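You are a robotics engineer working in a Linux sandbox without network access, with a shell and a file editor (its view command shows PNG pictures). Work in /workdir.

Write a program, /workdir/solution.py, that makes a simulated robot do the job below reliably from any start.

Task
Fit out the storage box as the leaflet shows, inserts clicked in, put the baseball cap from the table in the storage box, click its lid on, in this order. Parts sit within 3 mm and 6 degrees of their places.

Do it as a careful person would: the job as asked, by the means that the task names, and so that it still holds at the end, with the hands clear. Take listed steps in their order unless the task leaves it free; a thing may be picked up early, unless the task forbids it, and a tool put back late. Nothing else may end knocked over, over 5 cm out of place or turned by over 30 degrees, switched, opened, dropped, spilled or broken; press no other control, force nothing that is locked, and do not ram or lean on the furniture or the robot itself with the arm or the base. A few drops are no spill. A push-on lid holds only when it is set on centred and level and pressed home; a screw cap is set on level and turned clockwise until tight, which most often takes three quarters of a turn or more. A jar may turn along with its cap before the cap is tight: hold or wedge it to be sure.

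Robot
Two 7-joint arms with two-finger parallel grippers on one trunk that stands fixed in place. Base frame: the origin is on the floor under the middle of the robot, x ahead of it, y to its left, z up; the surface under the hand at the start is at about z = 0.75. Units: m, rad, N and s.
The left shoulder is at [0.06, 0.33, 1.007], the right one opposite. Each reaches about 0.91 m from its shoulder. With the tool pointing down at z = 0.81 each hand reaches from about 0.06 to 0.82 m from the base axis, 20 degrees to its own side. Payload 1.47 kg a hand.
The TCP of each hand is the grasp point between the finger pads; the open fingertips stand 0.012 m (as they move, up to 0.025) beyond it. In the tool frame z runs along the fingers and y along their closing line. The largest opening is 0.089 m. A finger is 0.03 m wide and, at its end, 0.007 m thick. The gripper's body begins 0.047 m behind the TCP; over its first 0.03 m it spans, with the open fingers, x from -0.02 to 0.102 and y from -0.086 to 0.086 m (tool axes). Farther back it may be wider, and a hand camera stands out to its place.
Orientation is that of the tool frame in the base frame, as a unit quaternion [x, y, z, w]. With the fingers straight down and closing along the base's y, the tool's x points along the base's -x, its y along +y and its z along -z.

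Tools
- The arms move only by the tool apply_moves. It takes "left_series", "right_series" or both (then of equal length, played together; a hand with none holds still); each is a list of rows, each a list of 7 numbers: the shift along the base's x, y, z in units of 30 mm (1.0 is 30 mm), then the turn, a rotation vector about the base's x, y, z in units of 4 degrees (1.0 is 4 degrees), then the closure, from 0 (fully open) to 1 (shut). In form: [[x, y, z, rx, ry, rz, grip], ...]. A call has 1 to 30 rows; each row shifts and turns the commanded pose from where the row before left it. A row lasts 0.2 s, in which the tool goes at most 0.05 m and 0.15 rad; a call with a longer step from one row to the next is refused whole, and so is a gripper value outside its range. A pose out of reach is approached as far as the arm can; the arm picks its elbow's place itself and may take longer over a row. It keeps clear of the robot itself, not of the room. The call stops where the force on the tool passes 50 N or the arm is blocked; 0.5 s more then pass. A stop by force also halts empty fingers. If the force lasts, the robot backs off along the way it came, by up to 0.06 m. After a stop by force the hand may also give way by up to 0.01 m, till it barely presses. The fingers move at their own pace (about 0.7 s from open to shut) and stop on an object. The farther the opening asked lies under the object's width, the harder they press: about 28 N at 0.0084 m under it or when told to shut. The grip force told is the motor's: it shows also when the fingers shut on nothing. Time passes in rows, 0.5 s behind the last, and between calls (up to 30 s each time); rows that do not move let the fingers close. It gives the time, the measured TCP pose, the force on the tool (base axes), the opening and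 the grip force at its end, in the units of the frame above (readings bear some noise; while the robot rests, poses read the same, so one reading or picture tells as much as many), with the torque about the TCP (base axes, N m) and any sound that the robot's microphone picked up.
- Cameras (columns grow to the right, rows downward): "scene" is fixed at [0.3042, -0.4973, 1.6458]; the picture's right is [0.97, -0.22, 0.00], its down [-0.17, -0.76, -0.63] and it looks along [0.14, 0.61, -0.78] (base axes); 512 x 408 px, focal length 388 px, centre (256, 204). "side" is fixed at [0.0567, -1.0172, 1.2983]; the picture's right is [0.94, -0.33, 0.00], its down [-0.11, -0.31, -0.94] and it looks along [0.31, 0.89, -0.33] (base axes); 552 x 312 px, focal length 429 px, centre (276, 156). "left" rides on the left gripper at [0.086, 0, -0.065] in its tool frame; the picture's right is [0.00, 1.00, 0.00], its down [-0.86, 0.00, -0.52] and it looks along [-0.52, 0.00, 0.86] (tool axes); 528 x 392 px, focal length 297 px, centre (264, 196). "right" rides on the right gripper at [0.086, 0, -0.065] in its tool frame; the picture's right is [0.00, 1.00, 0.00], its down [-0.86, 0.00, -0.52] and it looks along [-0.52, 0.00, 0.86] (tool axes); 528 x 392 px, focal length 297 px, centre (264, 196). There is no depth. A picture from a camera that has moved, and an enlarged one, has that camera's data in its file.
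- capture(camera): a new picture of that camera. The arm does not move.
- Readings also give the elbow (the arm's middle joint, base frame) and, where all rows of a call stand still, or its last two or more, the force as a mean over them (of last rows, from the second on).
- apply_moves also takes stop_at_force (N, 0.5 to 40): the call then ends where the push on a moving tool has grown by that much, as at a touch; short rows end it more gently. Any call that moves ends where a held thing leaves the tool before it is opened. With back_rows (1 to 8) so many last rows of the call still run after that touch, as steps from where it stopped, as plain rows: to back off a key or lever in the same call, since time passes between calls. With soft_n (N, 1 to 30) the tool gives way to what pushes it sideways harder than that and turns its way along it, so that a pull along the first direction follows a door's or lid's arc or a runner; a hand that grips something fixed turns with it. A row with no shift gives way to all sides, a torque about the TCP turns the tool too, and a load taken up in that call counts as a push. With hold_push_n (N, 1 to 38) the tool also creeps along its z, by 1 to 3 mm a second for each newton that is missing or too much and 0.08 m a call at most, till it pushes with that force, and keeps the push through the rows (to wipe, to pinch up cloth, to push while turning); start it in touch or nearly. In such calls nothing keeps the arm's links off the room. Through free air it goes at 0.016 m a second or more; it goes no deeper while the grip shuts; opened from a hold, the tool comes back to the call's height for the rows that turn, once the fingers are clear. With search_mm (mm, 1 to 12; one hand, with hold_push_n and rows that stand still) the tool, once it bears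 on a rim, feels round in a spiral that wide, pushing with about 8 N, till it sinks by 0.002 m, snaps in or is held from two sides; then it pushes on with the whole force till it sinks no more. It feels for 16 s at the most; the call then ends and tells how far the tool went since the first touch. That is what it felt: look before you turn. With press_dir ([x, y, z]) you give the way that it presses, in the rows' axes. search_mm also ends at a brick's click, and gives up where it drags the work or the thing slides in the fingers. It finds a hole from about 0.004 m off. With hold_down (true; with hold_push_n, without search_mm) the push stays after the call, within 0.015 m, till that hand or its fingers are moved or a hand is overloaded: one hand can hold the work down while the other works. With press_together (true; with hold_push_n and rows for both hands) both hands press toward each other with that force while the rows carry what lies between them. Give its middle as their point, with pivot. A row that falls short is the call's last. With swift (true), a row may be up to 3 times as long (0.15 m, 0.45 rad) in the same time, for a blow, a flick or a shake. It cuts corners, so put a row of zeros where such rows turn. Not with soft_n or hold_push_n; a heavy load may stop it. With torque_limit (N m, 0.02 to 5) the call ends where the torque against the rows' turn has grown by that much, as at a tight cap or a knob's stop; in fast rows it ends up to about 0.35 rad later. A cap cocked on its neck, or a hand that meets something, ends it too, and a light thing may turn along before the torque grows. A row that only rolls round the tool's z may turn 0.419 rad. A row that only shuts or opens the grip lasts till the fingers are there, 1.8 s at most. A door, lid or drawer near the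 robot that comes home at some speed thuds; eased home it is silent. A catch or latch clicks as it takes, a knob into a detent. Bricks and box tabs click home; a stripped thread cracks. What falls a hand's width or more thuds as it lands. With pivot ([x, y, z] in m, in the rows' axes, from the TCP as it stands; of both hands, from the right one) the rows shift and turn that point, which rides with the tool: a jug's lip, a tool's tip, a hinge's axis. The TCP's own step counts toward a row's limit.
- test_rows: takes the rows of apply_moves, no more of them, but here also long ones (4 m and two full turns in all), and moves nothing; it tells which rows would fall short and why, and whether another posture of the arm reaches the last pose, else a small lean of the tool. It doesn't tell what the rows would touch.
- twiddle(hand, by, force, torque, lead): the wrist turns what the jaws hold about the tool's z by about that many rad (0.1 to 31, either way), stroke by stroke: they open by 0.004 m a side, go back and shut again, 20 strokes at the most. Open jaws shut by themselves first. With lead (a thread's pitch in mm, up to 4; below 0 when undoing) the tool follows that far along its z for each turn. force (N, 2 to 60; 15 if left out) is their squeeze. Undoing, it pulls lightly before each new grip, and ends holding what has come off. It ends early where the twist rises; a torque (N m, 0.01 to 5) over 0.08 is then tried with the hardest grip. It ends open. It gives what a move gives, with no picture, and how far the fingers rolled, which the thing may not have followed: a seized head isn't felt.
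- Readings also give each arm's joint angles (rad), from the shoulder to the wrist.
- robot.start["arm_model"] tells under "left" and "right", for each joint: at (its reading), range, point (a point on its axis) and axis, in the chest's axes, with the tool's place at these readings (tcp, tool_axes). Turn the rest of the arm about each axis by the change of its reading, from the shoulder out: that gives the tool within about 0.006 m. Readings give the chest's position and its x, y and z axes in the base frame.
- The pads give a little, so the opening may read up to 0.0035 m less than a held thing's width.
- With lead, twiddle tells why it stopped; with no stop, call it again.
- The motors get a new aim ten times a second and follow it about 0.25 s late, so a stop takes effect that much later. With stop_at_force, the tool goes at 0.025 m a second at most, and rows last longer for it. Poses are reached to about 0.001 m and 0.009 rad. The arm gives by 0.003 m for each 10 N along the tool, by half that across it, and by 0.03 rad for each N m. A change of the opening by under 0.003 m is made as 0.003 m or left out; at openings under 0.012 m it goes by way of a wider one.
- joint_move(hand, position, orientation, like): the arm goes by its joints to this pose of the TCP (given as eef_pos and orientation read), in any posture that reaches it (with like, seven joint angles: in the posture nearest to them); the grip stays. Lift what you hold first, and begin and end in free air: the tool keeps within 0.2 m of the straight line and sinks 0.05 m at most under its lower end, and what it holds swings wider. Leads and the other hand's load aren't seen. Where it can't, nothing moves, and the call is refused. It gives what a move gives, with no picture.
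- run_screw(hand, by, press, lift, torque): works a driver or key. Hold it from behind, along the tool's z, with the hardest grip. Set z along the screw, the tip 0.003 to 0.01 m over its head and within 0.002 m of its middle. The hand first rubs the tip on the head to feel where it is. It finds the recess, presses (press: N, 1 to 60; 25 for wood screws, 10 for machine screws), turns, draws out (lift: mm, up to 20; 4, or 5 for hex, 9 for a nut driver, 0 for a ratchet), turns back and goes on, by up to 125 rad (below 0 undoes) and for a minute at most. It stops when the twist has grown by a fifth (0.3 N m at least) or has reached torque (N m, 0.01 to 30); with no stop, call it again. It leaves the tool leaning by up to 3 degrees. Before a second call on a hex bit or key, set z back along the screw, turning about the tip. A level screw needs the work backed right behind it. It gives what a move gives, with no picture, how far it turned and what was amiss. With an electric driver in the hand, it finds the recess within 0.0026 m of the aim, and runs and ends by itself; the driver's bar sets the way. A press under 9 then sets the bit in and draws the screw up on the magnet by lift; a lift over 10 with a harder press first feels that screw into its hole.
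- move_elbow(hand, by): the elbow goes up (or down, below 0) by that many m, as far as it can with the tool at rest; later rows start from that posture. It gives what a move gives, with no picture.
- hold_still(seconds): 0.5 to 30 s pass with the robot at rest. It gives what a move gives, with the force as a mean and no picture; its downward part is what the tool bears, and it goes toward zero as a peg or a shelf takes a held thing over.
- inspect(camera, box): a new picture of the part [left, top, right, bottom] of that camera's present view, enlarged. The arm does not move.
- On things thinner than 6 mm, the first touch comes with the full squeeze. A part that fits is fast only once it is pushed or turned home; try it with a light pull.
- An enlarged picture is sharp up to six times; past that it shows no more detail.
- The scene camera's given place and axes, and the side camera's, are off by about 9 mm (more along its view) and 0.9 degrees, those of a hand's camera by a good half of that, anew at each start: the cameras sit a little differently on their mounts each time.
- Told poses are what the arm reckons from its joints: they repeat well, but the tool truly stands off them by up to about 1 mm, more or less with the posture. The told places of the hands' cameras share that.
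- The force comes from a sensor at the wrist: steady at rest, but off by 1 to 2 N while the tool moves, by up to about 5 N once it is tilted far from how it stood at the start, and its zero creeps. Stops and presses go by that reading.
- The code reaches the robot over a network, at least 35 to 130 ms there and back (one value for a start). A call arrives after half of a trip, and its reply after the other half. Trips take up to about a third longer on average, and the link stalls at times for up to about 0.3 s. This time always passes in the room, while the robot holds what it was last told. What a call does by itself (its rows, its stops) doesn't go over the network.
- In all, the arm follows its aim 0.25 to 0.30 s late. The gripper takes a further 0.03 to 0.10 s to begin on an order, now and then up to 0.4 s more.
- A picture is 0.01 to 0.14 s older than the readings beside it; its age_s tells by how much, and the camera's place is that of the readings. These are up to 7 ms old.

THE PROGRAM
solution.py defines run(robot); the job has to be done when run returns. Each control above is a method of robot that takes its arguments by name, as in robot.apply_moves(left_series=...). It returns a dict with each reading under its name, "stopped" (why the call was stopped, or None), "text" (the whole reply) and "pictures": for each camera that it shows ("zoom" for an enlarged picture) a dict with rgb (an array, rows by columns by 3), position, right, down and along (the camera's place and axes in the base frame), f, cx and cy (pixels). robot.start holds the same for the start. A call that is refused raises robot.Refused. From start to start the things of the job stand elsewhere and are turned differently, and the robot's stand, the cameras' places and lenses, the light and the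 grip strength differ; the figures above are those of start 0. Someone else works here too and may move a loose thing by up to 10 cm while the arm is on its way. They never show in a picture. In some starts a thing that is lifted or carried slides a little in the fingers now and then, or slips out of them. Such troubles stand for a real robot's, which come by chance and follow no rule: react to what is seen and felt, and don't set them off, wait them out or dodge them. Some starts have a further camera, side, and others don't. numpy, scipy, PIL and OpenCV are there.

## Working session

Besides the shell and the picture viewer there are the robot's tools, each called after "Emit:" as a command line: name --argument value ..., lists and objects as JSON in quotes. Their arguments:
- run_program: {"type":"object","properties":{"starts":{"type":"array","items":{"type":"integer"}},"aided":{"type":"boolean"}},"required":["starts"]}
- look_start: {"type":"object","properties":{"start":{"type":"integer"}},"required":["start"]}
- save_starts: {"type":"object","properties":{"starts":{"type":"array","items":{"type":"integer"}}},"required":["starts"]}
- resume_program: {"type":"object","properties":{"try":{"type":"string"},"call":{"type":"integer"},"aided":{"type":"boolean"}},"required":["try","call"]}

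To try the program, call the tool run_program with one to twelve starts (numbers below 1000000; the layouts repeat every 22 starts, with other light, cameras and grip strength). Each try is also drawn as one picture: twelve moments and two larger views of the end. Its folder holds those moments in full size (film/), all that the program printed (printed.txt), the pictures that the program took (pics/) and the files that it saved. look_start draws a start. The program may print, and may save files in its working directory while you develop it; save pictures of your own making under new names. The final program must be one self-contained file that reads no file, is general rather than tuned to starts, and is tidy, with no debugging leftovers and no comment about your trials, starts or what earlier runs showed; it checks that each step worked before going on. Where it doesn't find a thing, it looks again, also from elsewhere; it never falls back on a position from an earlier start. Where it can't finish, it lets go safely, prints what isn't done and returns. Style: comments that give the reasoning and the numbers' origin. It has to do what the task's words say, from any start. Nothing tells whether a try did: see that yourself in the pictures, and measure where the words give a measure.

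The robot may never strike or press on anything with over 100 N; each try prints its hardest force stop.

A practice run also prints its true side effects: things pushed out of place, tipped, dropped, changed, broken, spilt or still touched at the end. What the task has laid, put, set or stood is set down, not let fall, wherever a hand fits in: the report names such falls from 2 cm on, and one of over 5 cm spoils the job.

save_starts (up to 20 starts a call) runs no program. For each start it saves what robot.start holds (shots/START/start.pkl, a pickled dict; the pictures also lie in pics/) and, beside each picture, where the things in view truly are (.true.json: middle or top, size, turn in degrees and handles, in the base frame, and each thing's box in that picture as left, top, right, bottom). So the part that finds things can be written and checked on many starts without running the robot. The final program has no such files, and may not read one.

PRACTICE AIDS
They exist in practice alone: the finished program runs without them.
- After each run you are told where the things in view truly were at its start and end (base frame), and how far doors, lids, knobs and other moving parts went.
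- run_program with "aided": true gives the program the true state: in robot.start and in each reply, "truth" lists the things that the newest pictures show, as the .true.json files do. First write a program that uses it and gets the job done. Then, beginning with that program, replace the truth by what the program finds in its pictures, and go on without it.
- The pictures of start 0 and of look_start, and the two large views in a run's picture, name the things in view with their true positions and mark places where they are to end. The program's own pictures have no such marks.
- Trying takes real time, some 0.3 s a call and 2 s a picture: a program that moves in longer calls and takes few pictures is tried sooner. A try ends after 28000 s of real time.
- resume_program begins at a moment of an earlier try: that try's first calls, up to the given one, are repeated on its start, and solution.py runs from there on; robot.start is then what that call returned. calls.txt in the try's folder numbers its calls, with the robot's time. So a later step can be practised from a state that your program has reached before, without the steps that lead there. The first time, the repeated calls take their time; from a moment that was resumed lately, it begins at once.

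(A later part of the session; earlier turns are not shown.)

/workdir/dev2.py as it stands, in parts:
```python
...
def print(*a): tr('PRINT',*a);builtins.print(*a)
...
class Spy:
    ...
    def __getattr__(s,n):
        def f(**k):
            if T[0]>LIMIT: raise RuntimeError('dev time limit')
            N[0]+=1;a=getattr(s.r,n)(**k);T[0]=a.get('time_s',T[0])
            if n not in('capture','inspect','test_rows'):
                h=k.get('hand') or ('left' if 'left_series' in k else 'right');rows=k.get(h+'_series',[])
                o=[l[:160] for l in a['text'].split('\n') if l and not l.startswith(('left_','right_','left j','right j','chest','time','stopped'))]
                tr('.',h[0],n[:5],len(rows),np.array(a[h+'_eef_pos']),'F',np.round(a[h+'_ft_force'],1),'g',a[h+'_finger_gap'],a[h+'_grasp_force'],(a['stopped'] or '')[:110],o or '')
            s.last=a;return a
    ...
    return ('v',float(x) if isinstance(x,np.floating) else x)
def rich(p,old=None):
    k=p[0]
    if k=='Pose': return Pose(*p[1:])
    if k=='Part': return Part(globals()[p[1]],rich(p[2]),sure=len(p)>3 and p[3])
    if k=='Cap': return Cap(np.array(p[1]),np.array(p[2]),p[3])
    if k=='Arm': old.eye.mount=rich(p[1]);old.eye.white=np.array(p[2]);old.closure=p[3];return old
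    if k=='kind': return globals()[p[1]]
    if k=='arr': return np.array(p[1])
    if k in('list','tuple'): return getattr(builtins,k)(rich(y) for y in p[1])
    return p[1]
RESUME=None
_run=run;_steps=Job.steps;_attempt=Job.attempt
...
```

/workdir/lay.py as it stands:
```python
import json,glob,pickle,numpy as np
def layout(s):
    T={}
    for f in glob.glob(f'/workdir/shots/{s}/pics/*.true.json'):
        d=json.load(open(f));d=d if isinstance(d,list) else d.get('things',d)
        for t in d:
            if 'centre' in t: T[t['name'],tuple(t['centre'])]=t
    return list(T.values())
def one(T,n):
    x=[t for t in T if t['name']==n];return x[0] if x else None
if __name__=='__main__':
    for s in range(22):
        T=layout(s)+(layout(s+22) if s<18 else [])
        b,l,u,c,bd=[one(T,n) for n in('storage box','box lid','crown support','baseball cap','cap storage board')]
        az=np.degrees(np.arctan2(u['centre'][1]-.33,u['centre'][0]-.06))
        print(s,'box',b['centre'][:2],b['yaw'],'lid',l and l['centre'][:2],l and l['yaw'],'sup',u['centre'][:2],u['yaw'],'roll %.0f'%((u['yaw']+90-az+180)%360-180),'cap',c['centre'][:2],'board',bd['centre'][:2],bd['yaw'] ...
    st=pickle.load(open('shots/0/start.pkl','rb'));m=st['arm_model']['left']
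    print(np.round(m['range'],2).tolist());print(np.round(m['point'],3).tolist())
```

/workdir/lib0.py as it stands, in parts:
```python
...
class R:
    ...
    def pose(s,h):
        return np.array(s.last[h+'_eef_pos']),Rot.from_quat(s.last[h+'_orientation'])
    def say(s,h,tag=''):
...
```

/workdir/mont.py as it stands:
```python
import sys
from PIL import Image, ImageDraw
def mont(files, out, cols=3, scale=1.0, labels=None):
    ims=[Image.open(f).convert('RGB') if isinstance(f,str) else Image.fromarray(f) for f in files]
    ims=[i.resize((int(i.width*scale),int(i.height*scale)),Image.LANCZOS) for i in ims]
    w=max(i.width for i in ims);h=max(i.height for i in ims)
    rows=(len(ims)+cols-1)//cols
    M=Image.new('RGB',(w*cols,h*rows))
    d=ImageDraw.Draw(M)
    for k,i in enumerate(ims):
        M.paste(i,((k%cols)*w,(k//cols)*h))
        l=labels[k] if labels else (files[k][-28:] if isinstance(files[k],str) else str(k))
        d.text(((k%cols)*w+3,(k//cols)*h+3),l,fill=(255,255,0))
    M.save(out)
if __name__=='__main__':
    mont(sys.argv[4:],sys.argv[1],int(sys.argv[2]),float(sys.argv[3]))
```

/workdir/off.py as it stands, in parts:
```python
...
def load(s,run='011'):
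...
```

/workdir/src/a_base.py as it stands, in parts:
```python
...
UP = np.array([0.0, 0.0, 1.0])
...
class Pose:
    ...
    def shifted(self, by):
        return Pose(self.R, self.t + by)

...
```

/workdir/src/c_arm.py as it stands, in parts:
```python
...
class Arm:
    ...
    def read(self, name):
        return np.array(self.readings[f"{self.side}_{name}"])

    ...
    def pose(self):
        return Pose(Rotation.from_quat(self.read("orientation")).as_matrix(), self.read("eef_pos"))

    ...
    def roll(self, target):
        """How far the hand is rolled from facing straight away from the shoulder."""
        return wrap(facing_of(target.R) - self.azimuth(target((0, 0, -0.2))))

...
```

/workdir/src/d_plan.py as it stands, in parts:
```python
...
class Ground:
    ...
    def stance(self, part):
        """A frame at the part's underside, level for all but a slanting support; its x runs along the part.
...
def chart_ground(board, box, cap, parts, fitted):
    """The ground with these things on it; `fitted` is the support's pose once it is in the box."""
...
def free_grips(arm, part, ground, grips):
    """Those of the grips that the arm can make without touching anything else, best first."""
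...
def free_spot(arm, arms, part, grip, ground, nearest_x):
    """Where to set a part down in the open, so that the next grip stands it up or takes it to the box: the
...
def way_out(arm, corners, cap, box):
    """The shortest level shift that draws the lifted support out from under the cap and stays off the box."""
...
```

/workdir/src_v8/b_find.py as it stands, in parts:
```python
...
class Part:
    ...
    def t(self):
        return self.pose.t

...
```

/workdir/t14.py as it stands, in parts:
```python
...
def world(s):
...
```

View /tmp/a.png

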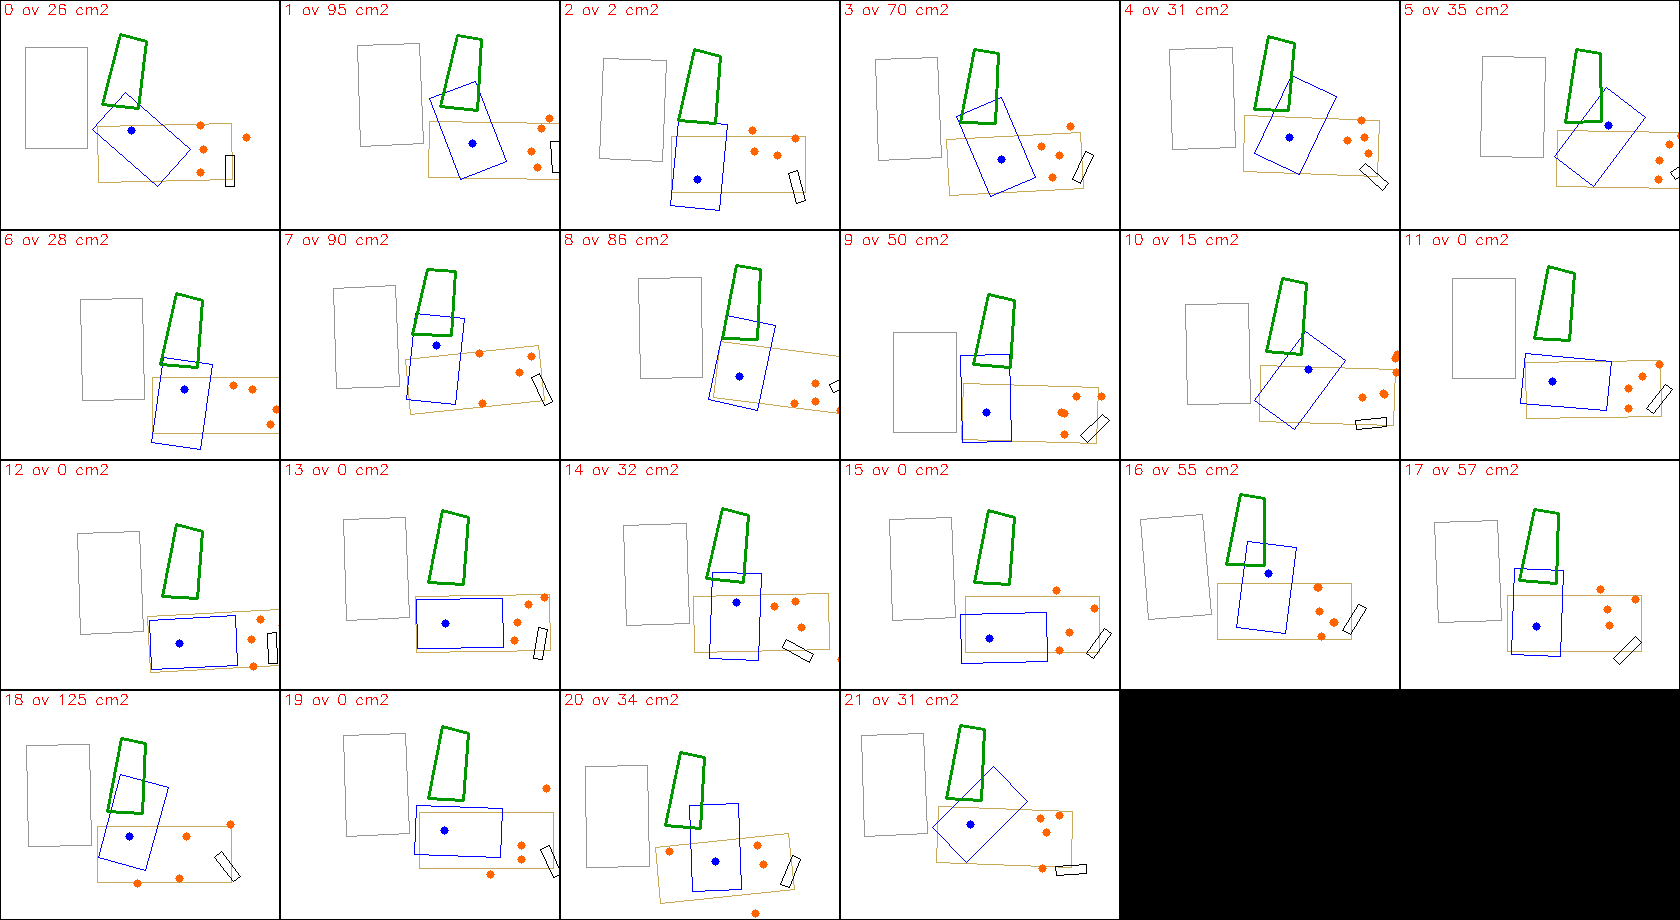

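```bash
cd /workdir; for d in runs/037_* runs/041_*; do s=${d##*start}; echo -n "$d L$((s%22)): "; grep -h "< search Cap(" $d/trace.txt | head -2 | sed 's/.*Cap(//; s/pinch.*yaw/y/' | tr '\n' ' '; echo; done; sed -n 26,60p runs/045_start108/calls.txt | awk '{printf "%s@%s:%s ",$1,$2,substr($4,1,3)}'; echo; grep -n "> pick" -A22 runs/042_start64/trace.txt | head -40 | cut -c1-170; echo;  grep -n "> pick" -A24 runs/040_start40/trace.txt | head -40 | cut -c1-170; python3 mont.py /tmp/a.png 3 1 runs/045_start108/film/0[123]_*.png runs/045_start106/film/0[123]_*.png
```

```text
runs/037_start0 L0: [0.7406 0.1508 0.77  ] y -11) [0.7622 0.1502 0.77  ] y -11) 
runs/037_start1 L1: [ 0.7385 -0.055   0.77  ] y -9) [ 0.7451 -0.0648  0.77  ] y -8) 
runs/037_start2 L2: [0.6864 0.0969 0.77  ] y -9) [0.692  0.0984 0.77  ] y -11) 
runs/037_start3 L3: [0.6916 0.0944 0.77  ] y -7) [0.7238 0.14   0.77  ] y -31) 
runs/041_start27 L5: [ 0.6877 -0.0609  0.77  ] y -2) [ 0.6935 -0.0554  0.77  ] y -10) 
runs/041_start29 L7: [0.7337 0.0461 0.77  ] y -11) [0.7372 0.0495 0.77  ] y -16) 
runs/041_start31 L9: [0.6348 0.0438 0.77  ] y -9) [0.6365 0.0444 0.77  ] y -9) 
runs/041_start33 L11: [0.7348 0.0442 0.77  ] y -9) [0.7364 0.0439 0.77  ] y -9) 
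runs/041_start35 L13: [ 0.686  -0.0043  0.77  ] y -9) [ 0.686  -0.0059  0.77  ] y -9) 
runs/041_start37 L15: [0.6873 0.0446 0.77  ] y -9) [0.6872 0.044  0.77  ] y -9) 
runs/041_start39 L17: [0.6888 0.0951 0.77  ] y -8) [0.6956 0.0965 0.77  ] y -11) 
runs/041_start41 L19: [ 0.7361 -0.0068  0.77  ] y -8) [ 0.7365 -0.0062  0.77  ] y -8) 
runs/041_start43 L21: [0.7351 0.1451 0.77  ] y -8) [0.7318 0.1587 0.77  ] y -18) 
runs/041_start44 L0: [0.7387 0.1566 0.77  ] y -11) [0.7398 0.1603 0.77  ] y -14) 
runs/041_start45 L1: [ 0.7346 -0.0548  0.77  ] y -9) [ 0.7689 -0.0705  0.77  ] y -2) 
runs/041_start47 L3: [0.689  0.0945 0.77  ] y -7) [0.7191 0.1408 0.77  ] y -32) 
26@39.2:app 27@43.9:joi 28@46.7:app 29@46.8:cap 30@48.0:app 31@50.6:app 32@51.6:app 33@53.2:app 34@55.2:app 35@55.3:tes 36@61.7:app 37@62.7:app 38@62.7:cap 39@63.9:app 40@65.8:app 41@65.8:tes 42@72.0:app 43@73.0:app 44@76.2:app 45@79.0:app 46@80.2:app 47@81.2:app 48@82.2:app 49@84.4:app 50@85.4:app 51@87.2:app 52@88.6:app 53@93.5:joi 54@94.5:app 55@94.5:cap 56@95.7:joi 57@96.7:app 58@96.7:cap 59@99.4:joi 60@100.4:app 
64:  25   41.1       > pick left SupportP([0.4401 0.0469 0.7567] yaw 91.8 tilt 0.7)0.00 Grip(lean 0 face 90 open 0.020 seats True) .
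65-  26   43.1         . l apply 1 [0.4018 0.0466 1.0103] F [ 0.6 -0.9  0. ] g 0.0196 0.2  
66-  26   43.1         > reach_down left P([0.4015 0.0007 0.8506] yaw -178.2 tilt 180.0) .
67-  26   43.1           > repose P([0.4015 0.0007 0.96  ] yaw -178.2 tilt 180.0)
68-  27   48.0             . l joint 0 [0.4016 0.0007 0.9599] F [0.1 0.  0. ] g 0.0196 0.0  
69-  28   50.8           . l apply 11 [0.4015 0.001  0.851 ] F [-0.2  0.   0.6] g 0.0196 0.0  
70-  29   50.8         PIC 7 left 
71-  30   52.4         . l apply 3 [0.4018 0.0013 0.8354] F [-0.1 -0.1  0.6] g 0.0196 0.1  
72-  31   55.1         . l apply 10 [0.4016 0.0011 0.8005] F [-0.1 -0.1  0.6] g 0.0196 0.1  
73-  32   56.4         . l apply 1 [0.4017 0.001  0.8006] F [-0.2 -0.1  0.6] g 0.0038 26.3  
74-  33   58.1         . l apply 5 [0.4018 0.001  0.8308] F [-0.1 -0.1 -1.3] g 0.0038 25.7  
75-  34   60.0         . l apply 6 [ 0.3493 -0.0286  0.8303] F [ 0.  0. -1.] g 0.0038 25.7  
76-  34   60.0       < pick P([-0.04    0.045   0.0426] yaw 90.0 tilt 180.0)
77-  34   60.0     < fetch P([-0.04    0.045   0.0426] yaw 90.0 tilt 180.0)
78-  34   60.0     > carry left Support P([-0.04    0.045   0.0426] yaw 90.0 tilt 180.0) P([0.5876 0.4441 0.7956] yaw 1.1 tilt 180.0) 0.1150 .
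79-  36   66.7       . l apply 29 [0.5875 0.4438 0.9125] F [-0.2  0.  -0.9] g 0.0038 25.5  
80-  37   67.8       . l apply 2 [0.5873 0.4438 0.9132] F [ 0.1  0.1 -0.7] g 0.0038 26.2  
81-  38   67.8     PIC 8 left support [0.548, 0.399, 0.891] y-89.0 t0; all cap [0.663, 0.153, 0.764] yNone t0.789
82-  38   67.8     > in_hand . Support P([-0.04    0.045   0.0426] yaw 90.0 tilt 180.0)
83-  38   67.8     < in_hand P([-0.0402  0.044   0.044 ] yaw 89.9 tilt 179.7)
84-  39   69.2     . l apply 2 [0.588  0.4429 0.9117] F [-0.2 -0.2 -0.4] g 0.0038 25.6  
85-  40   74.0     . l apply 21 [0.5874 0.4437 0.8112] F [-0.2  0.  -0.6] g 0.0038 25.6  
86-  41   75.1     . l apply 2 [0.589  0.4437 0.8132] F [ 0.   0.1 -0.5] g 0.0038 26.0  
--
133:  59  101.8     > pick left RestP([ 0.3523 -0.2211  0.7677] yaw -22.2 tilt 0.3)1.00 Grip(lean 15 face 0 open 0.048 seats True) .
134-  60  104.4       . l apply 1 [ 0.3321 -0.1855  0.8998] F [ 0.  -0.3  0.7] g 0.0486 0.1  
135-  60  104.4       > reach_down left P([ 0.3464 -0.2187  0.8378] yaw -22.2 tilt 165.0) .
136-  61  105.9         . l apply 4 [ 0.3318 -0.1853  0.9602] F [ 0.1 -0.2  0.2] g 0.0486 0.0  
137-  61  105.9         > repose P([ 0.3464 -0.2187  0.96  ] yaw -22.2 tilt 165.0)
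138-  62  107.7           . l joint 0 [ 0.3467 -0.2188  0.9602] F [ 0.1 -0.5  0.4] g 0.0486 0.0  
139-  63  110.8         . l apply 12 [ 0.3462 -0.2192  0.8381] F [ 0.1 -0.3 -0.2] g 0.0486 0.1  
140-  64  110.8       PIC 12 left 
141-  65  112.3       . l apply 3 [ 0.3465 -0.2186  0.8228] F [ 0.  -0.5  0.1] g 0.0486 0.1  
142-  66  115.0       . l apply 10 [ 0.3472 -0.2183  0.7876] F [ 0.4 -0.4 -0.2] g 0.0486 0.1  
143-  67  116.0       . l apply 2 [ 0.346  -0.2187  0.7882] F [ 0.2 -0.5  0.3] g 0.0486 0.1  
144-  68  117.1       . l apply 1 [ 0.346  -0.2188  0.7882] F [ 0.3 -0.7  0.4] g 0.0318 28.0  
145-  69  118.8       . l apply 5 [ 0.3461 -0.2185  0.8179] F [ 0.1 -0.4 -0.3] g 0.0318 28.4  
146-  69  118.8     < pick P([0.001  0.     0.0208] yaw 0.0 tilt 165.0)
147-  69  118.8   < fetch P([0.001  0.     0.0208] yaw 0.0 tilt 165.0)
148-  69  118.8   > carry left Rest P([0.001  0.     0.0208] yaw 0.0 tilt 165.0) P([0.4514 0.4039 0.7833] yaw -89.0 tilt 165.0) 0.1100 .

64:  25   41.8       > pick right SupportP([0.5259 0.1244 0.7559] yaw 75.3 tilt 2.4)0.00 Grip(lean 0 face 90 open 0.020 seats True) .
65-  25   41.8         > repose P([0.42 0.55 1.02] yaw 30.0 tilt 160.0)
66-  26   45.1           . l joint 0 [0.4207 0.5504 1.0205] F [0.  0.2 0.4] g 0.0889 0.0  
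67-  27   46.1         . l apply 2 [0.4195 0.5497 1.0202] F [0.1 0.  0.1] g 0.0889 0.1  
68-  28   47.6         . r apply 1 [ 0.3601 -0.5795  1.0207] F [-0.2 -0.5 -1.1] g 0.0196 0.0  
69-  28   47.6         > reach_down right P([0.4758 0.091  0.8484] yaw 165.3 tilt 180.0) .
70-  28   47.6           > repose P([0.4758 0.091  0.96  ] yaw 165.3 tilt 180.0)
71-  29   50.8             . r joint 0 [0.4758 0.0912 0.96  ] F [ 0.  -0.2  0.1] g 0.0196 0.0  
72-  30   53.6           . r apply 11 [0.4762 0.0913 0.848 ] F [0.1 0.3 0.5] g 0.0196 0.1  
73-  31   53.6         PIC 7 right 
74-  32   55.0         . r apply 3 [0.4759 0.0919 0.8335] F [ 0.2  0.  -0.1] g 0.0196 0.0  
75-  33   57.6         . r apply 10 [0.4767 0.0932 0.7985] F [0.1 0.4 0.3] g 0.0196 0.0  
76-  34   58.9         . r apply 1 [0.4766 0.0931 0.7986] F [0.  0.1 0.6] g 0.004 25.6  
77-  35   60.7         . r apply 5 [0.4768 0.0924 0.8281] F [ 0.   0.4 -1.9] g 0.004 26.1  
78-  36   61.7         . r apply 2 [0.4945 0.1032 0.828 ] F [-0.4  0.2 -1.6] g 0.004 25.2  
79-  36   61.7       < pick P([-0.04    0.045   0.0426] yaw 90.0 tilt 180.0)
80-  36   61.7       > set_down right Support P([-0.04    0.045   0.0426] yaw 90.0 tilt 180.0) P([0.3256 0.2076 0.8006] yaw 133.9 tilt 180.0) 0.0200 .
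81-  36   61.7         > carry right Support P([-0.04    0.045   0.0426] yaw 90.0 tilt 180.0) P([0.3256 0.2076 0.8306] yaw 133.9 tilt 180.0) .
82-  38   64.7           . r apply 11 [0.3257 0.2071 0.9131] F [ 0.3  0.4 -1.5] g 0.004 26.1  
83-  39   65.7           . r apply 2 [0.3255 0.2082 0.9124] F [ 0.2  0.3 -2. ] g 0.004 25.7  
84-  40   70.5         . r apply 21 [0.3252 0.2078 0.8123] F [-0.3  0.3 -1.3] g 0.004 25.9  
85-  40   70.5         > touch 0.0240
86-  41   73.2           . r apply 17 [0.3256 0.2075 0.8023] F [ 0.1  0.2 -0.6] g 0.004 25.3 stopped in row 11 (right hand): the force on the tool changed by as much as w
87-  42   74.5           . r apply 3 [0.3258 0.2078 0.8018] F [-0.2  0.7  2. ] g 0.004 25.4  
88-  43   75.3           . r apply 1 [0.3256 0.2075 0.8021] F [-0.4  0.9  1.6] g 0.004 25.9  
--
110:  52   89.6     > pick left SupportP([0.3849 0.2081 0.7558] yaw 44.4 tilt 0.1)0.00 Grip(lean 0 face 90 open 0.020 seats True) .
111-  53   91.6       . l apply 1 [0.4134 0.211  1.0108] F [ 0.2 -0.2  0.2] g 0.0196 0.1  
112-  53   91.6       > reach_down left P([0.3785 0.2789 0.8506] yaw 134.4 tilt 180.0) .
113-  53   91.6         > repose P([0.3785 0.2789 0.96  ] yaw 134.4 tilt 180.0)
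114-  54   94.7           . l joint 0 [0.3784 0.2794 0.9601] F [ 0.1 -0.1  0.2] g 0.0196 0.2  
115-  55   97.5         . l apply 11 [0.3784 0.2792 0.85  ] F [ 0.3 -0.1  0.3] g 0.0196 0.0  
116-  56   97.5       PIC 9 left 
117-  57   98.9       . l apply 3 [0.3793 0.2793 0.8354] F [ 0.  -0.2  0.3] g 0.0196 0.1  
118-  58  101.5       . l apply 10 [0.3792 0.2802 0.8004] F [0.3 0.1 0.3] g 0.0196 0.1  
119-  59  102.8       . l apply 1 [0.3792 0.2803 0.8004] F [-0.4  0.3  0.8] g 0.004 26.8  
120-  60  104.4       . l apply 5 [0.3788 0.2808 0.8307] F [ 0.2  0.1 -1.2] g 0.004 26.3  
121-  61  105.3       . l apply 1 [0.3787 0.2806 0.8304] F [ 0.3  0.  -1.5] g 0.004 26.2  
122-  61  105.3     < pick P([-0.055  -0.045   0.0426] yaw 90.0 tilt 180.0)
123-  61  105.3   < fetch P([-0.055  -0.045   0.0426] yaw 90.0 tilt 180.0)
```

View /tmp/a.png

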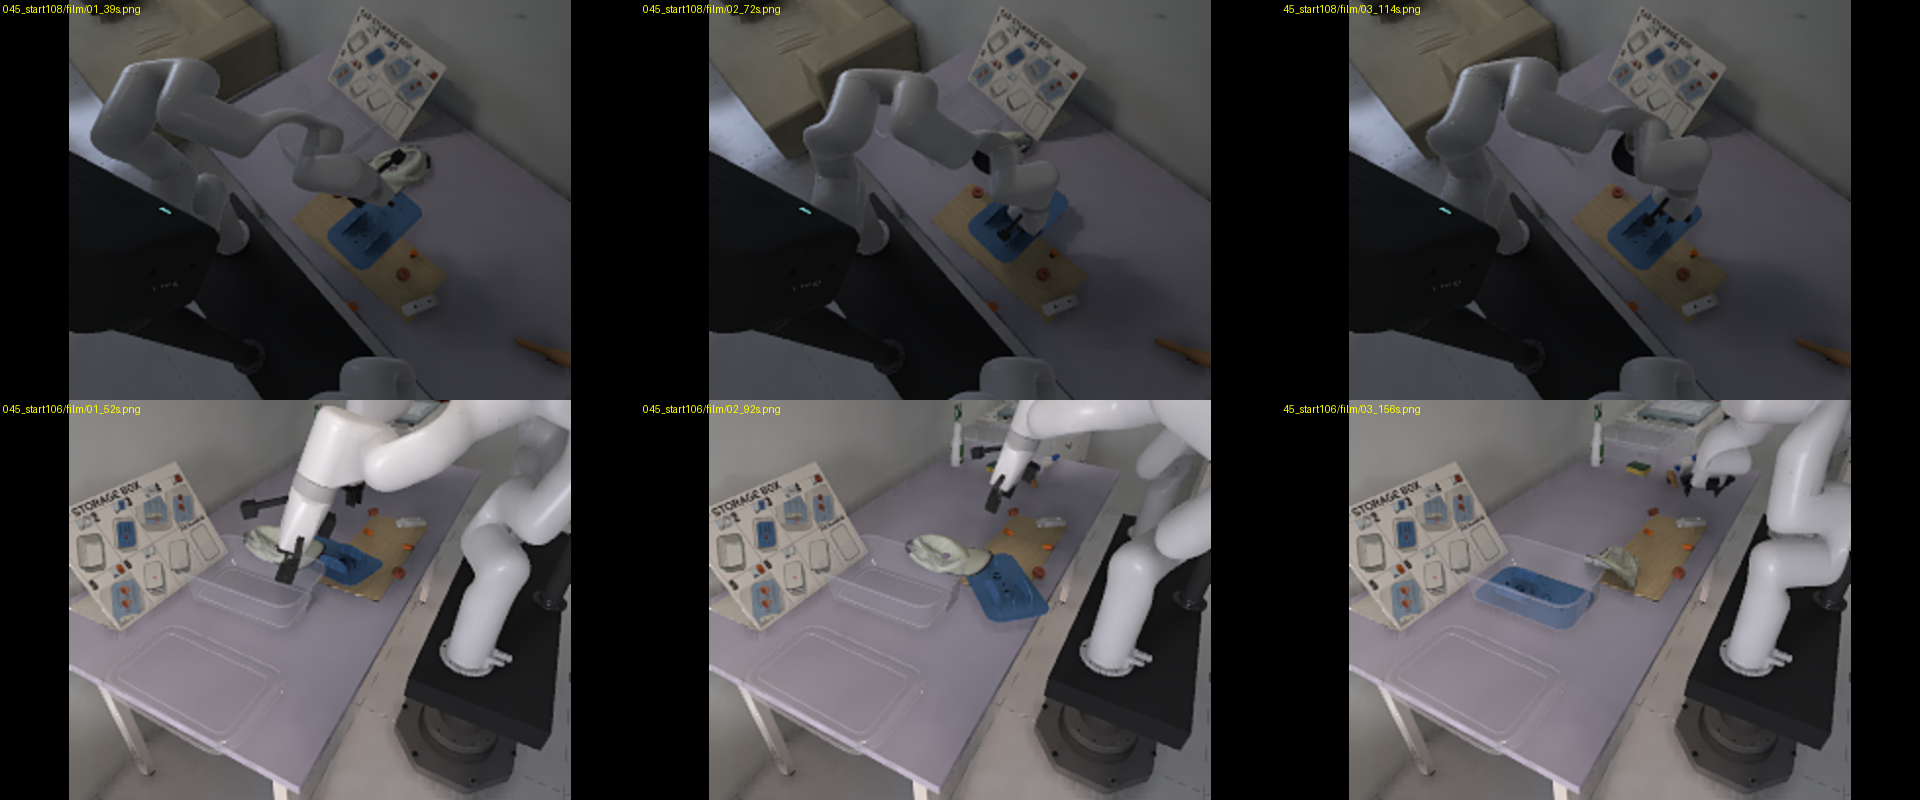

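```bash
cd /workdir; grep -H "cap:" runs/04[025]*/printed.txt | cut -c1-150; cat > t71.py <<'E'
import pickle,glob
from mont import mont
ims=[];lab=[]
for d in sorted(glob.glob('runs/042_*'))+sorted(glob.glob('runs/040_*'))[:8]:
    L=pickle.load(open(d+'/log.pkl','rb'))['log']
    c=[c for c in L if 'cap_inside' in c['tag']]
    if c: ims.append(c[-1]['rgb'][20:330,130:400]);lab.append(d[5:]+' '+str([t.get('top_z') for t in c[-1]['read']['truth'] if t['name']=='baseball cap']))
mont(ims,'/tmp/a.png',7,.9,lab)
E
python3 t71.py; ls runs/018_start0/film runs/020_start0/film; cat t14.py | head -40
```

```text
runs/040_start40/printed.txt:putting in the cap: the cap is no longer where it was
runs/045_start106/printed.txt:putting in the cap: what the left hand held has slipped out
runs/045_start106/printed.txt:putting in the cap: the left hand stopped 30 mm short (stopped in row 4 (left hand): the force on the tool passed its li
runs/045_start108/printed.txt:putting in the cap: the cap is not all inside the box
runs/045_start108/printed.txt:putting in the cap: the cap is not all inside the box
import glob,pickle,time,sys
for f in sorted(glob.glob('/workdir/src/[abcd]_*.py')): exec(compile(open(f).read(),f,'exec'))
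from lay import *
np.set_printoptions(precision=3,suppress=True,linewidth=170)
class Rb: start=pickle.load(open('shots/0/start.pkl','rb'))
rd=dict(Rb.start,stopped=None);L,R=Arm(Rb,'left',rd),Arm(Rb,'right',rd)
K={k.name:k for k in(Rest,Ring,Capsule)}
def world(s):
    T=layout(s);b,l,u,c,bd=[one(T,n) for n in('storage box','box lid','crown support','baseball cap','cap storage board')]
    board=Pose.level(*bd['centre'][:2],TABLE,bd['yaw']);box=Pose.level(*b['centre'][:2],TABLE,b['yaw'])
    cap=Cap(np.array(c['corners']),np.array(c['centre']),0)
    sup=Part(Support,Pose.level(*u['centre'][:2],u['centre'][2]-.021,u['yaw']))
    parts=[]
    for t in T:
        if t['name'] in K:
            k=K[t['name']];Rr=turn(UP,t['yaw'])
            if k is Capsule and 45<t['tilt']<135: Rr=Rr@turn([1,0,0],90)
            elif min(t['tilt'],180-t['tilt'])>2: Rr=Rr@turn([1,0,0],t['tilt'])
            parts.append(Part(k,Pose(Rr,t['centre'])))
    return board,box,cap,sup,parts,l
if __name__=='__main__':
  for s in map(int,sys.argv[1:]) if sys.argv[1:] else range(22):
    board,box,cap,sup,parts,l=world(s);out=[];t0=time.time()
    for kind in(Support,Rest,Ring,Ring,Capsule,Capsule):
        c=[p for p in parts if p.kind is kind]
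        if kind is not Support and not c: out.append('none');continue
        part=sup if kind is Support else max(c,key=lambda p:p.pose.t[1])
        if part in parts: parts.remove(part)
        g=chart_ground(board,box,cap,parts,None);o=kind.__name__[:3]+':'
        for _ in range(3):
            grip=next(free_grips(L,part,g,True),None)
            if grip: o+='L%.0f'%L.roll(g.stance(part)*grip.tool);break
            done=False
            for arm in (L,R) if part.pose.t[1]>-.05 else (R,L):
                for k,grip in zip(range(4),free_grips(arm,part,g,False)):
                    spot=free_spot(arm,L,kind,grip.held,grip.put_lean,g,board.t[0]-.06)
                    if spot: done=True;break
                if done: break
            if not done: o+='FAIL';break
            P=spot*grip.held;part=Part(kind,P);o+='%s(%.2f,%.2f)%s>'%(arm.side[0],*P.t[:2],'lying' if part.lying else '')ls: cannot access 'runs/018_start0/film': No such file or directory
ls: cannot access 'runs/020_start0/film': No such file or directory
```

View /tmp/a.png

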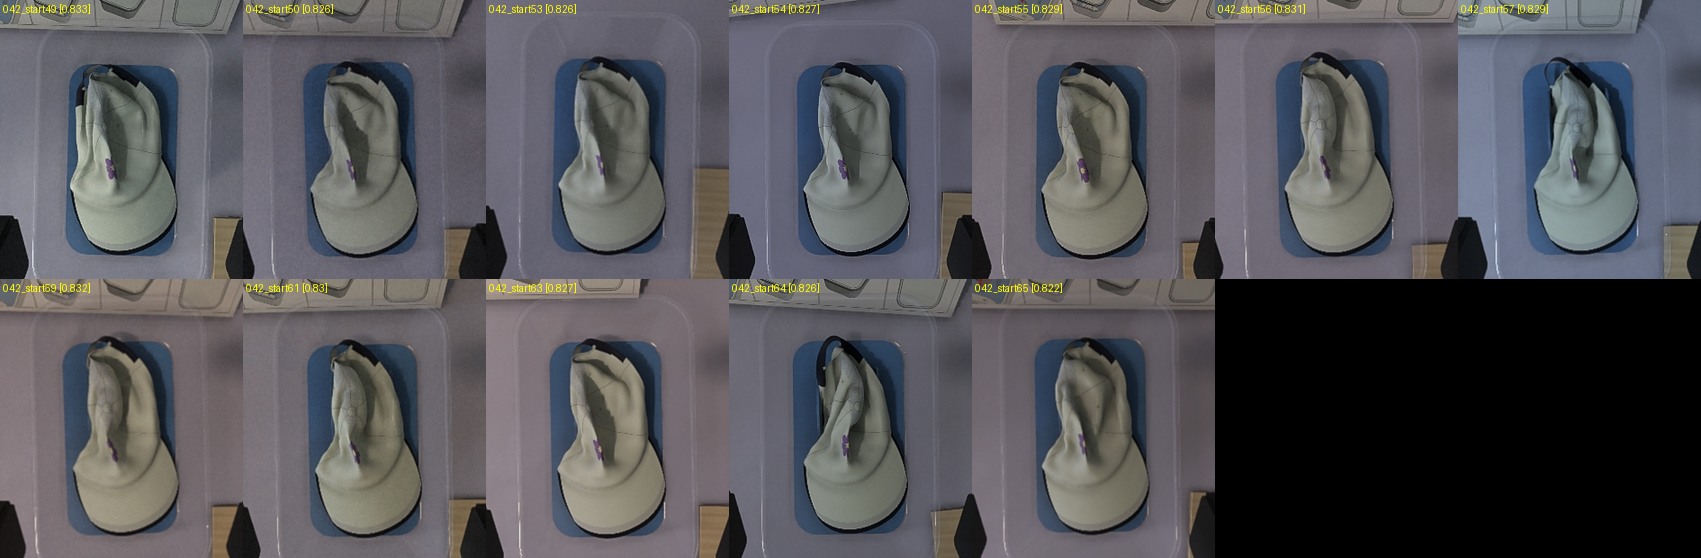

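```bash
cd /workdir; cat > t72.py <<'E'
import sys;A=sys.argv[1:];sys.argv=sys.argv[:1]
exec(open('t14.py').read().split("if __name__")[0])
import builtins,os
src=open('dev2.py').read();exec(src[src.index('def rich'):src.index('RESUME=None')])
if not os.path.exists('states22.pkl'):
    S={}
    for d in sorted(glob.glob('runs/04[012]_*'))+sorted(glob.glob('runs/037_*')):
        s=int(d.split('start')[1])%22
        if s not in S: S[s]=pickle.load(open(d+'/log.pkl','rb'))['states'][1][2]
    pickle.dump(S,open('states22.pkl','wb'))
S=pickle.load(open('states22.pkl','rb'))
def state(s):
    st={k:rich(S[s][k]) for k in('board','box','cap','loose')};st['sup']=world(s)[3];return st
def first_grip(st):
    g=chart_ground(st['board'],st['box'],st['cap'],st['loose'],None);part=st['sup']
    grip=next((x for x in free_grips(L,part,g,proper_grips) if x.seats),None)
    if grip: return L,grip,g,None
    for grips,arm in product((proper_grips,rough_grips),(L,R)):
        for grip in islice(free_grips(arm,part,g,grips),4):
            spot=free_spot(arm,[L,R],part,grip,g,st['board'].t[0]-.06)
            if spot: return arm,grip,g,spot
def at(arm,pose):
    arm.readings=dict(arm.readings);arm.readings[arm.side+'_eef_pos']=pose.t;arm.readings[arm.side+'_orientation']=Rotation.from_matrix(pose.R).as_quat()
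if __name__=='__main__':
  for s in map(int,A) if A else sorted(S):
    st=state(s);arm,grip,g,spot=first_grip(st);at(arm,(g.stance(st['sup'])*grip.tool).shifted(.03*UP))
    ov=cv2.intersectConvexConvex(*(cv2.convexHull(p[:,:2].astype('f4')) for p in(st['sup'].corners,st['cap'].outline)))[0]*1e4
    print(s,arm.side,'ov %.0f'%ov,'tool',arm.pose.t,'roll %.0f'%arm.roll(arm.pose),'way',way_out(arm,st['sup'].corners,st['cap'],st['box']),spot and spot[1].t,flush=True)
E
time python3 t72.py
```

```text
0 left ov 31 tool [0.495 0.156 0.831] roll 71 way [-0.052  0.03   0.   ] None
1 left ov 113 tool [ 0.515 -0.125  0.831] roll -114 way [-0.016 -0.058  0.   ] None
2 left ov 0 tool [0.368 0.064 0.831] roll -144 way [0. 0. 0.] None
3 left ov 90 tool [ 0.458 -0.012  0.831] roll -116 way [ 0.005 -0.019  0.   ] None
4 right ov 49 tool [ 0.501 -0.049  0.831] roll 122 way [-0.052 -0.03   0.   ] [0.42  0.    0.758]
5 left ov 70 tool [ 0.517 -0.173  0.831] roll 11 way [-0.077 -0.021  0.   ] None
6 left ov 380 tool [ 0.415 -0.099  0.831] roll 42 way [0.017 0.01  0.   ] None
7 left ov 124 tool [ 0.575 -0.002  0.831] roll 27 way [-0.087  0.05   0.   ] None
8 left ov 100 tool [ 0.479 -0.084  0.831] roll -147 way [0.02 0.   0.  ] None
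9 left ov 60 tool [0.361 0.034 0.831] roll -135 way [-0.   -0.02  0.  ] None
10 left ov 374 tool [ 0.47  -0.102  0.831] roll 10 way [-0.039 -0.01   0.   ] None
11 left ov 0 tool [0.506 0.045 0.831] roll 118 way [0. 0. 0.] None
12 left ov 0 tool [ 0.302 -0.051  0.831] roll 151 way [0. 0. 0.] None
13 left ov 0 tool [ 0.372 -0.002  0.831] roll 138 way [0. 0. 0.] None
14 left ov 43 tool [0.486 0.018 0.831] roll 34 way [-0.005  0.019  0.   ] None
15 left ov 0 tool [0.41  0.058 0.831] roll 129 way [0. 0. 0.] None
16 left ov 77 tool [0.581 0.028 0.831] roll 23 way [-0.069  0.04   0.   ] None
17 left ov 74 tool [0.415 0.068 0.831] roll -146 way [-0.014  0.014  0.   ] None
18 right ov 121 tool [0.478 0.093 0.83 ] roll 120 way [0.017 0.01  0.   ] [0.386 0.21  0.758]
19 left ov 0 tool [0.453 0.006 0.831] roll 127 way [0. 0. 0.] None
20 left ov 43 tool [0.402 0.001 0.831] roll -134 way [-0.058 -0.016  0.   ] None
21 left ov 49 tool [0.561 0.162 0.831] roll 154 way [-0.02   0.035  0.   ] None
real	0m7.544s
user	0m5.660s
sys	0m1.680s
```

```bash
cd /workdir
sed -n 1,442p src/a_base.py | grep -n "^def \|^class \|    def " ; cat ed.py; cat exp/inject.py; grep -A32 "> pinch_cap" runs/042_start53/trace.txt | cut -c1-150
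```

```text
29:class Trouble(Exception):
33:class Slip(Trouble):
39:def unit(v):
44:def heading(degrees):
49:def bearing(v):
53:def apart(a, b):
58:def wrap(degrees, period=360):
62:def turn(axis, degrees):
66:def angle_between(a, b):
70:def axes_from(z, x):
77:class Pose:
80:    def __init__(self, R=None, t=(0, 0, 0)):
85:    def level(x, y, z, yaw=0.0):
88:    def __call__(self, points):
91:    def __mul__(self, other):
94:    def inverse(self):
97:    def shifted(self, by):
100:    def at_height(self, z):
103:    def nudged(self, step):
108:    def yaw(self):
112:    def tilt(self):
116:def circle(radius, z, centre=(0, 0), count=32):
122:def rounded_rectangle(half_x, half_y, radius, z, step=0.006):
144:def tip_depth(gap):
150:def finger_blocks(gap):
161:def block_corners(blocks):
172:class Eye:
175:    def __init__(self):
180:class View:
183:    def __init__(self, picture, eye, tcp=(0, 0, 0), gap=OPEN_GAP):
206:    def project(self, points):
210:    def ray(self, pixels):
214:    def at_height(self, pixels, z):
218:    def pixel_size(self, point):
222:    def sample(channel, pixels):
225:    def shows(self, points):
229:    def colour_mask(self, red, blue):
235:class Map:
239:    def __init__(self, view, z, cell, reach=0.6):
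251:    def point(self, column, row):
255:    def of(self, channel):
258:    def disc_mean(self, image, outer, inner=0.0):
265:    def drawn(self, points, yaw, filled=False):
276:    def best_places(self, layers, yaws, most, filled=False):
286:    def value(self, image, point):
291:    def blob(self, mask, near=(0, 0), radius=np.inf):
297:    def peaks(self, score, least, spacing, most=12):
311:def find_edges(channel, pixels, normals, reach, kind):
331:class Contour:
335:    def __init__(self, points, normals, channel, kind, least, tangents=None):
339:    def in_picture(self, view, pose):
347:    def match(self, view, pose, reach):
358:def silhouette(view, pose, vertices, channel, least, count=48, kind="fall"):
370:def fit_pose(views, guess, contours, leeway, reaches):
379:    def posed(x):
384:    def misses(x):
410:def calibrate(eye, pictures):
435:def balance(eye, pictures):
def sub(f,a,b,n=1):
    f='/workdir/src/'+{'a':'a_base','b':'b_find','c':'c_arm','d':'d_plan','e':'e_job'}[f]+'.py'
    s=open(f).read();assert s.count(a)>=1,(f,a);assert n==0 or s.count(a)==n,(f,a,s.count(a));open(f,'w').write(s.replace(a,b))
def between(f,a,b,new):
    f='/workdir/src/'+{'a':'a_base','b':'b_find','c':'c_arm','d':'d_plan','e':'e_job'}[f]+'.py'
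    s=open(f).read();assert s.count(a)==1,(a,s.count(a));i=s.index(a);j=s.index(b,i) if b else len(s);open(f,'w').write(s[:i]+new+s[j:])

# ---- development: let things fall near or over the box
INJ={'now':None}
_jinit=Job.__init__
def jinit(self,robot):
    _jinit(self,robot);INJ['job']=self
    rng=INJ['rng']=np.random.default_rng(int(1e4*sum(robot.start['right_joint angles'])**2+robot.start['pictures']['scene']['rgb'][::9,::9].sum())%2**31)
    INJ['todo']=list(rng.choice(['Support','Rest','Ring','Ring','Capsule','Cap'],3,replace=False,p=[.2,.25,.15,.1,.15,.15]))
Job.__init__=jinit
def arm_trigger(name):
    INJ['now']=None
    if name in INJ['todo']:
        rng=INJ['rng'];u=rng.random()
        INJ['now']=(name,rng.uniform(.0,.16),9) if u<.8 or name=='Cap' else (name,.03,rng.uniform(.82,.87))
_fetch=Job.fetch
def fetch(self,kind):
    INJ['now']=None;r=_fetch(self,kind);arm_trigger(kind.__name__);return r
Job.fetch=fetch
_put_cap=Job.put_cap
def put_cap(self):
    arm_trigger('Cap');return _put_cap(self)
Job.put_cap=put_cap
_follow=Arm.follow
def follow(self,poses,**k):
    J=INJ['job']
    if INJ['now'] and J.let_go and self.gripping:
        name,d,z=INJ['now']
        for i,p in enumerate(poses):
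            q=J.box.inverse()(p((0,0,.015)))
            if max(abs(q[0])-.04*(name=='Support'),abs(q[1])-.07-.03)<max(d,.012) and p.t[2]<z:
                INJ['now']=None;INJ['todo'].remove(name)
                if i: _follow(self,poses[:i+1])
                print('INJECT',name,np.round(q*1e3))
                c=self.closure;self.open_to(self.gap+(.03 if name=='Cap' else .010));self.play([],settle=4);self.closure=c;self.play([],settle=1)
                raise Slip('injected slip')
    return _follow(self,poses,**k)
Arm.follow=follow
def run(robot):
    job=Job(robot)
    for k,(name,step) in enumerate(job.steps()):
        if not job.attempt(name,step):
            print('FAILED',name)
            if k<2: return
    print('end')
 736 1135.5   > pinch_cap
 737 1136.7     . l apply 1 [0.5985 0.0425 1.0097] F [ 0.7 -0.2 -0.9] g 0.0596 0.0  
 737 1136.7     > reach_down left P([0.6326 0.0527 0.852 ] yaw -8.7 tilt 155.0) .
 738 1140.4       . l apply 15 [0.6323 0.0526 0.851 ] F [ 0.7 -0.3 -1.2] g 0.0596 0.0  
 739 1140.4     PIC 77 left 
 740 1141.6     . l apply 2 [0.6378 0.0522 0.8515] F [ 0.6 -0.2 -0.7] g 0.0596 0.0  
 740 1141.6     > touch 0.0895
 741 1148.2       . l apply 30 [0.6376 0.0526 0.8068] F [ 0.6 -0.4 -0.9] g 0.0596 0.0  
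 742 1153.4       . l apply 30 [0.6381 0.052  0.7767] F [ 0.7 -0.5 -0.4] g 0.0599 0.1 stopped in row 23 (left hand): the force on the tool changed by 
 743 1154.6       . l apply 3 [0.6379 0.0522 0.7766] F [ 1.2 -0.1  2. ] g 0.0599 0.2  
 744 1155.5       . l apply 1 [0.6379 0.0523 0.7767] F [ 1.  -0.2 -0.4] g 0.0599 0.1  
 744 1155.5     < touch True
 745 1158.3     . l apply 1 [0.6382 0.0511 0.7799] F [ 0.5 -0.5  4. ] g 0.0022 28.1  
 745 1158.3     cap pinch [0.6382 0.0511 0.7799] 0.0022 28.1
 745 1158.3   < pinch_cap P([0.6382 0.0511 0.7799] yaw -9.0 tilt 155.0)
 746 1163.3   . l apply 22 [0.6371 0.0525 1.0364] F [ 0.8  0.  -1.6] g 0.0022 27.8  
 747 1168.8   . l apply 24 [0.5126 0.2915 1.0404] F [ 0.9 -0.4 -1.7] g 0.0022 27.9  
 748 1171.6   . l apply 11 [0.5131 0.2921 0.9308] F [ 0.8 -0.2 -1.5] g 0.0022 28.2  
 749 1173.7   . l apply 7 [0.4804 0.294  0.8794] F [ 0.8 -0.3 -1.4] g 0.0022 28.3  
 750 1175.3   . l apply 5 [0.4563 0.2934 0.8506] F [ 0.8 -0.1 -1.6] g 0.0022 28.2  
 751 1176.8   . l apply 4 [0.4565 0.2949 0.8252] F [ 0.6 -0.2 -1. ] g 0.0022 28.2  
 751 1176.8   > release left 0.0400
 752 1178.0     . l apply 1 [0.4564 0.2947 0.825 ] F [ 0.7 -0.1 -1. ] g 0.0403 0.1  
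 753 1180.3     . l apply 8 [0.4559 0.2945 0.8699] F [ 0.8 -0.1 -1.4] g 0.0403 0.0  
 754 1181.9   . l apply 5 [0.4554 0.295  0.9603] F [ 0.7 -0.2 -1.2] g 0.0403 0.1  
 755 1183.1   . l apply 1 [0.4556 0.2948 0.9594] F [ 0.7 -0.2 -1. ] g 0.0888 0.1  
 755 1183.1   > cap_inside
 755 1183.1     > look_at [0.473  0.2938 0.75  ] 0.4300 left
 756 1185.0       . l apply 6 [0.433  0.2942 1.0806] F [ 0.5 -0.1 -1. ] g 0.0888 0.3  
 757 1185.0       PIC 78 left all cap [0.484, 0.302, 0.788] yNone t0.826
 757 1185.0     > track_support .
 757 1185.0     < track_support True
 757 1185.0   < cap_inside True
```

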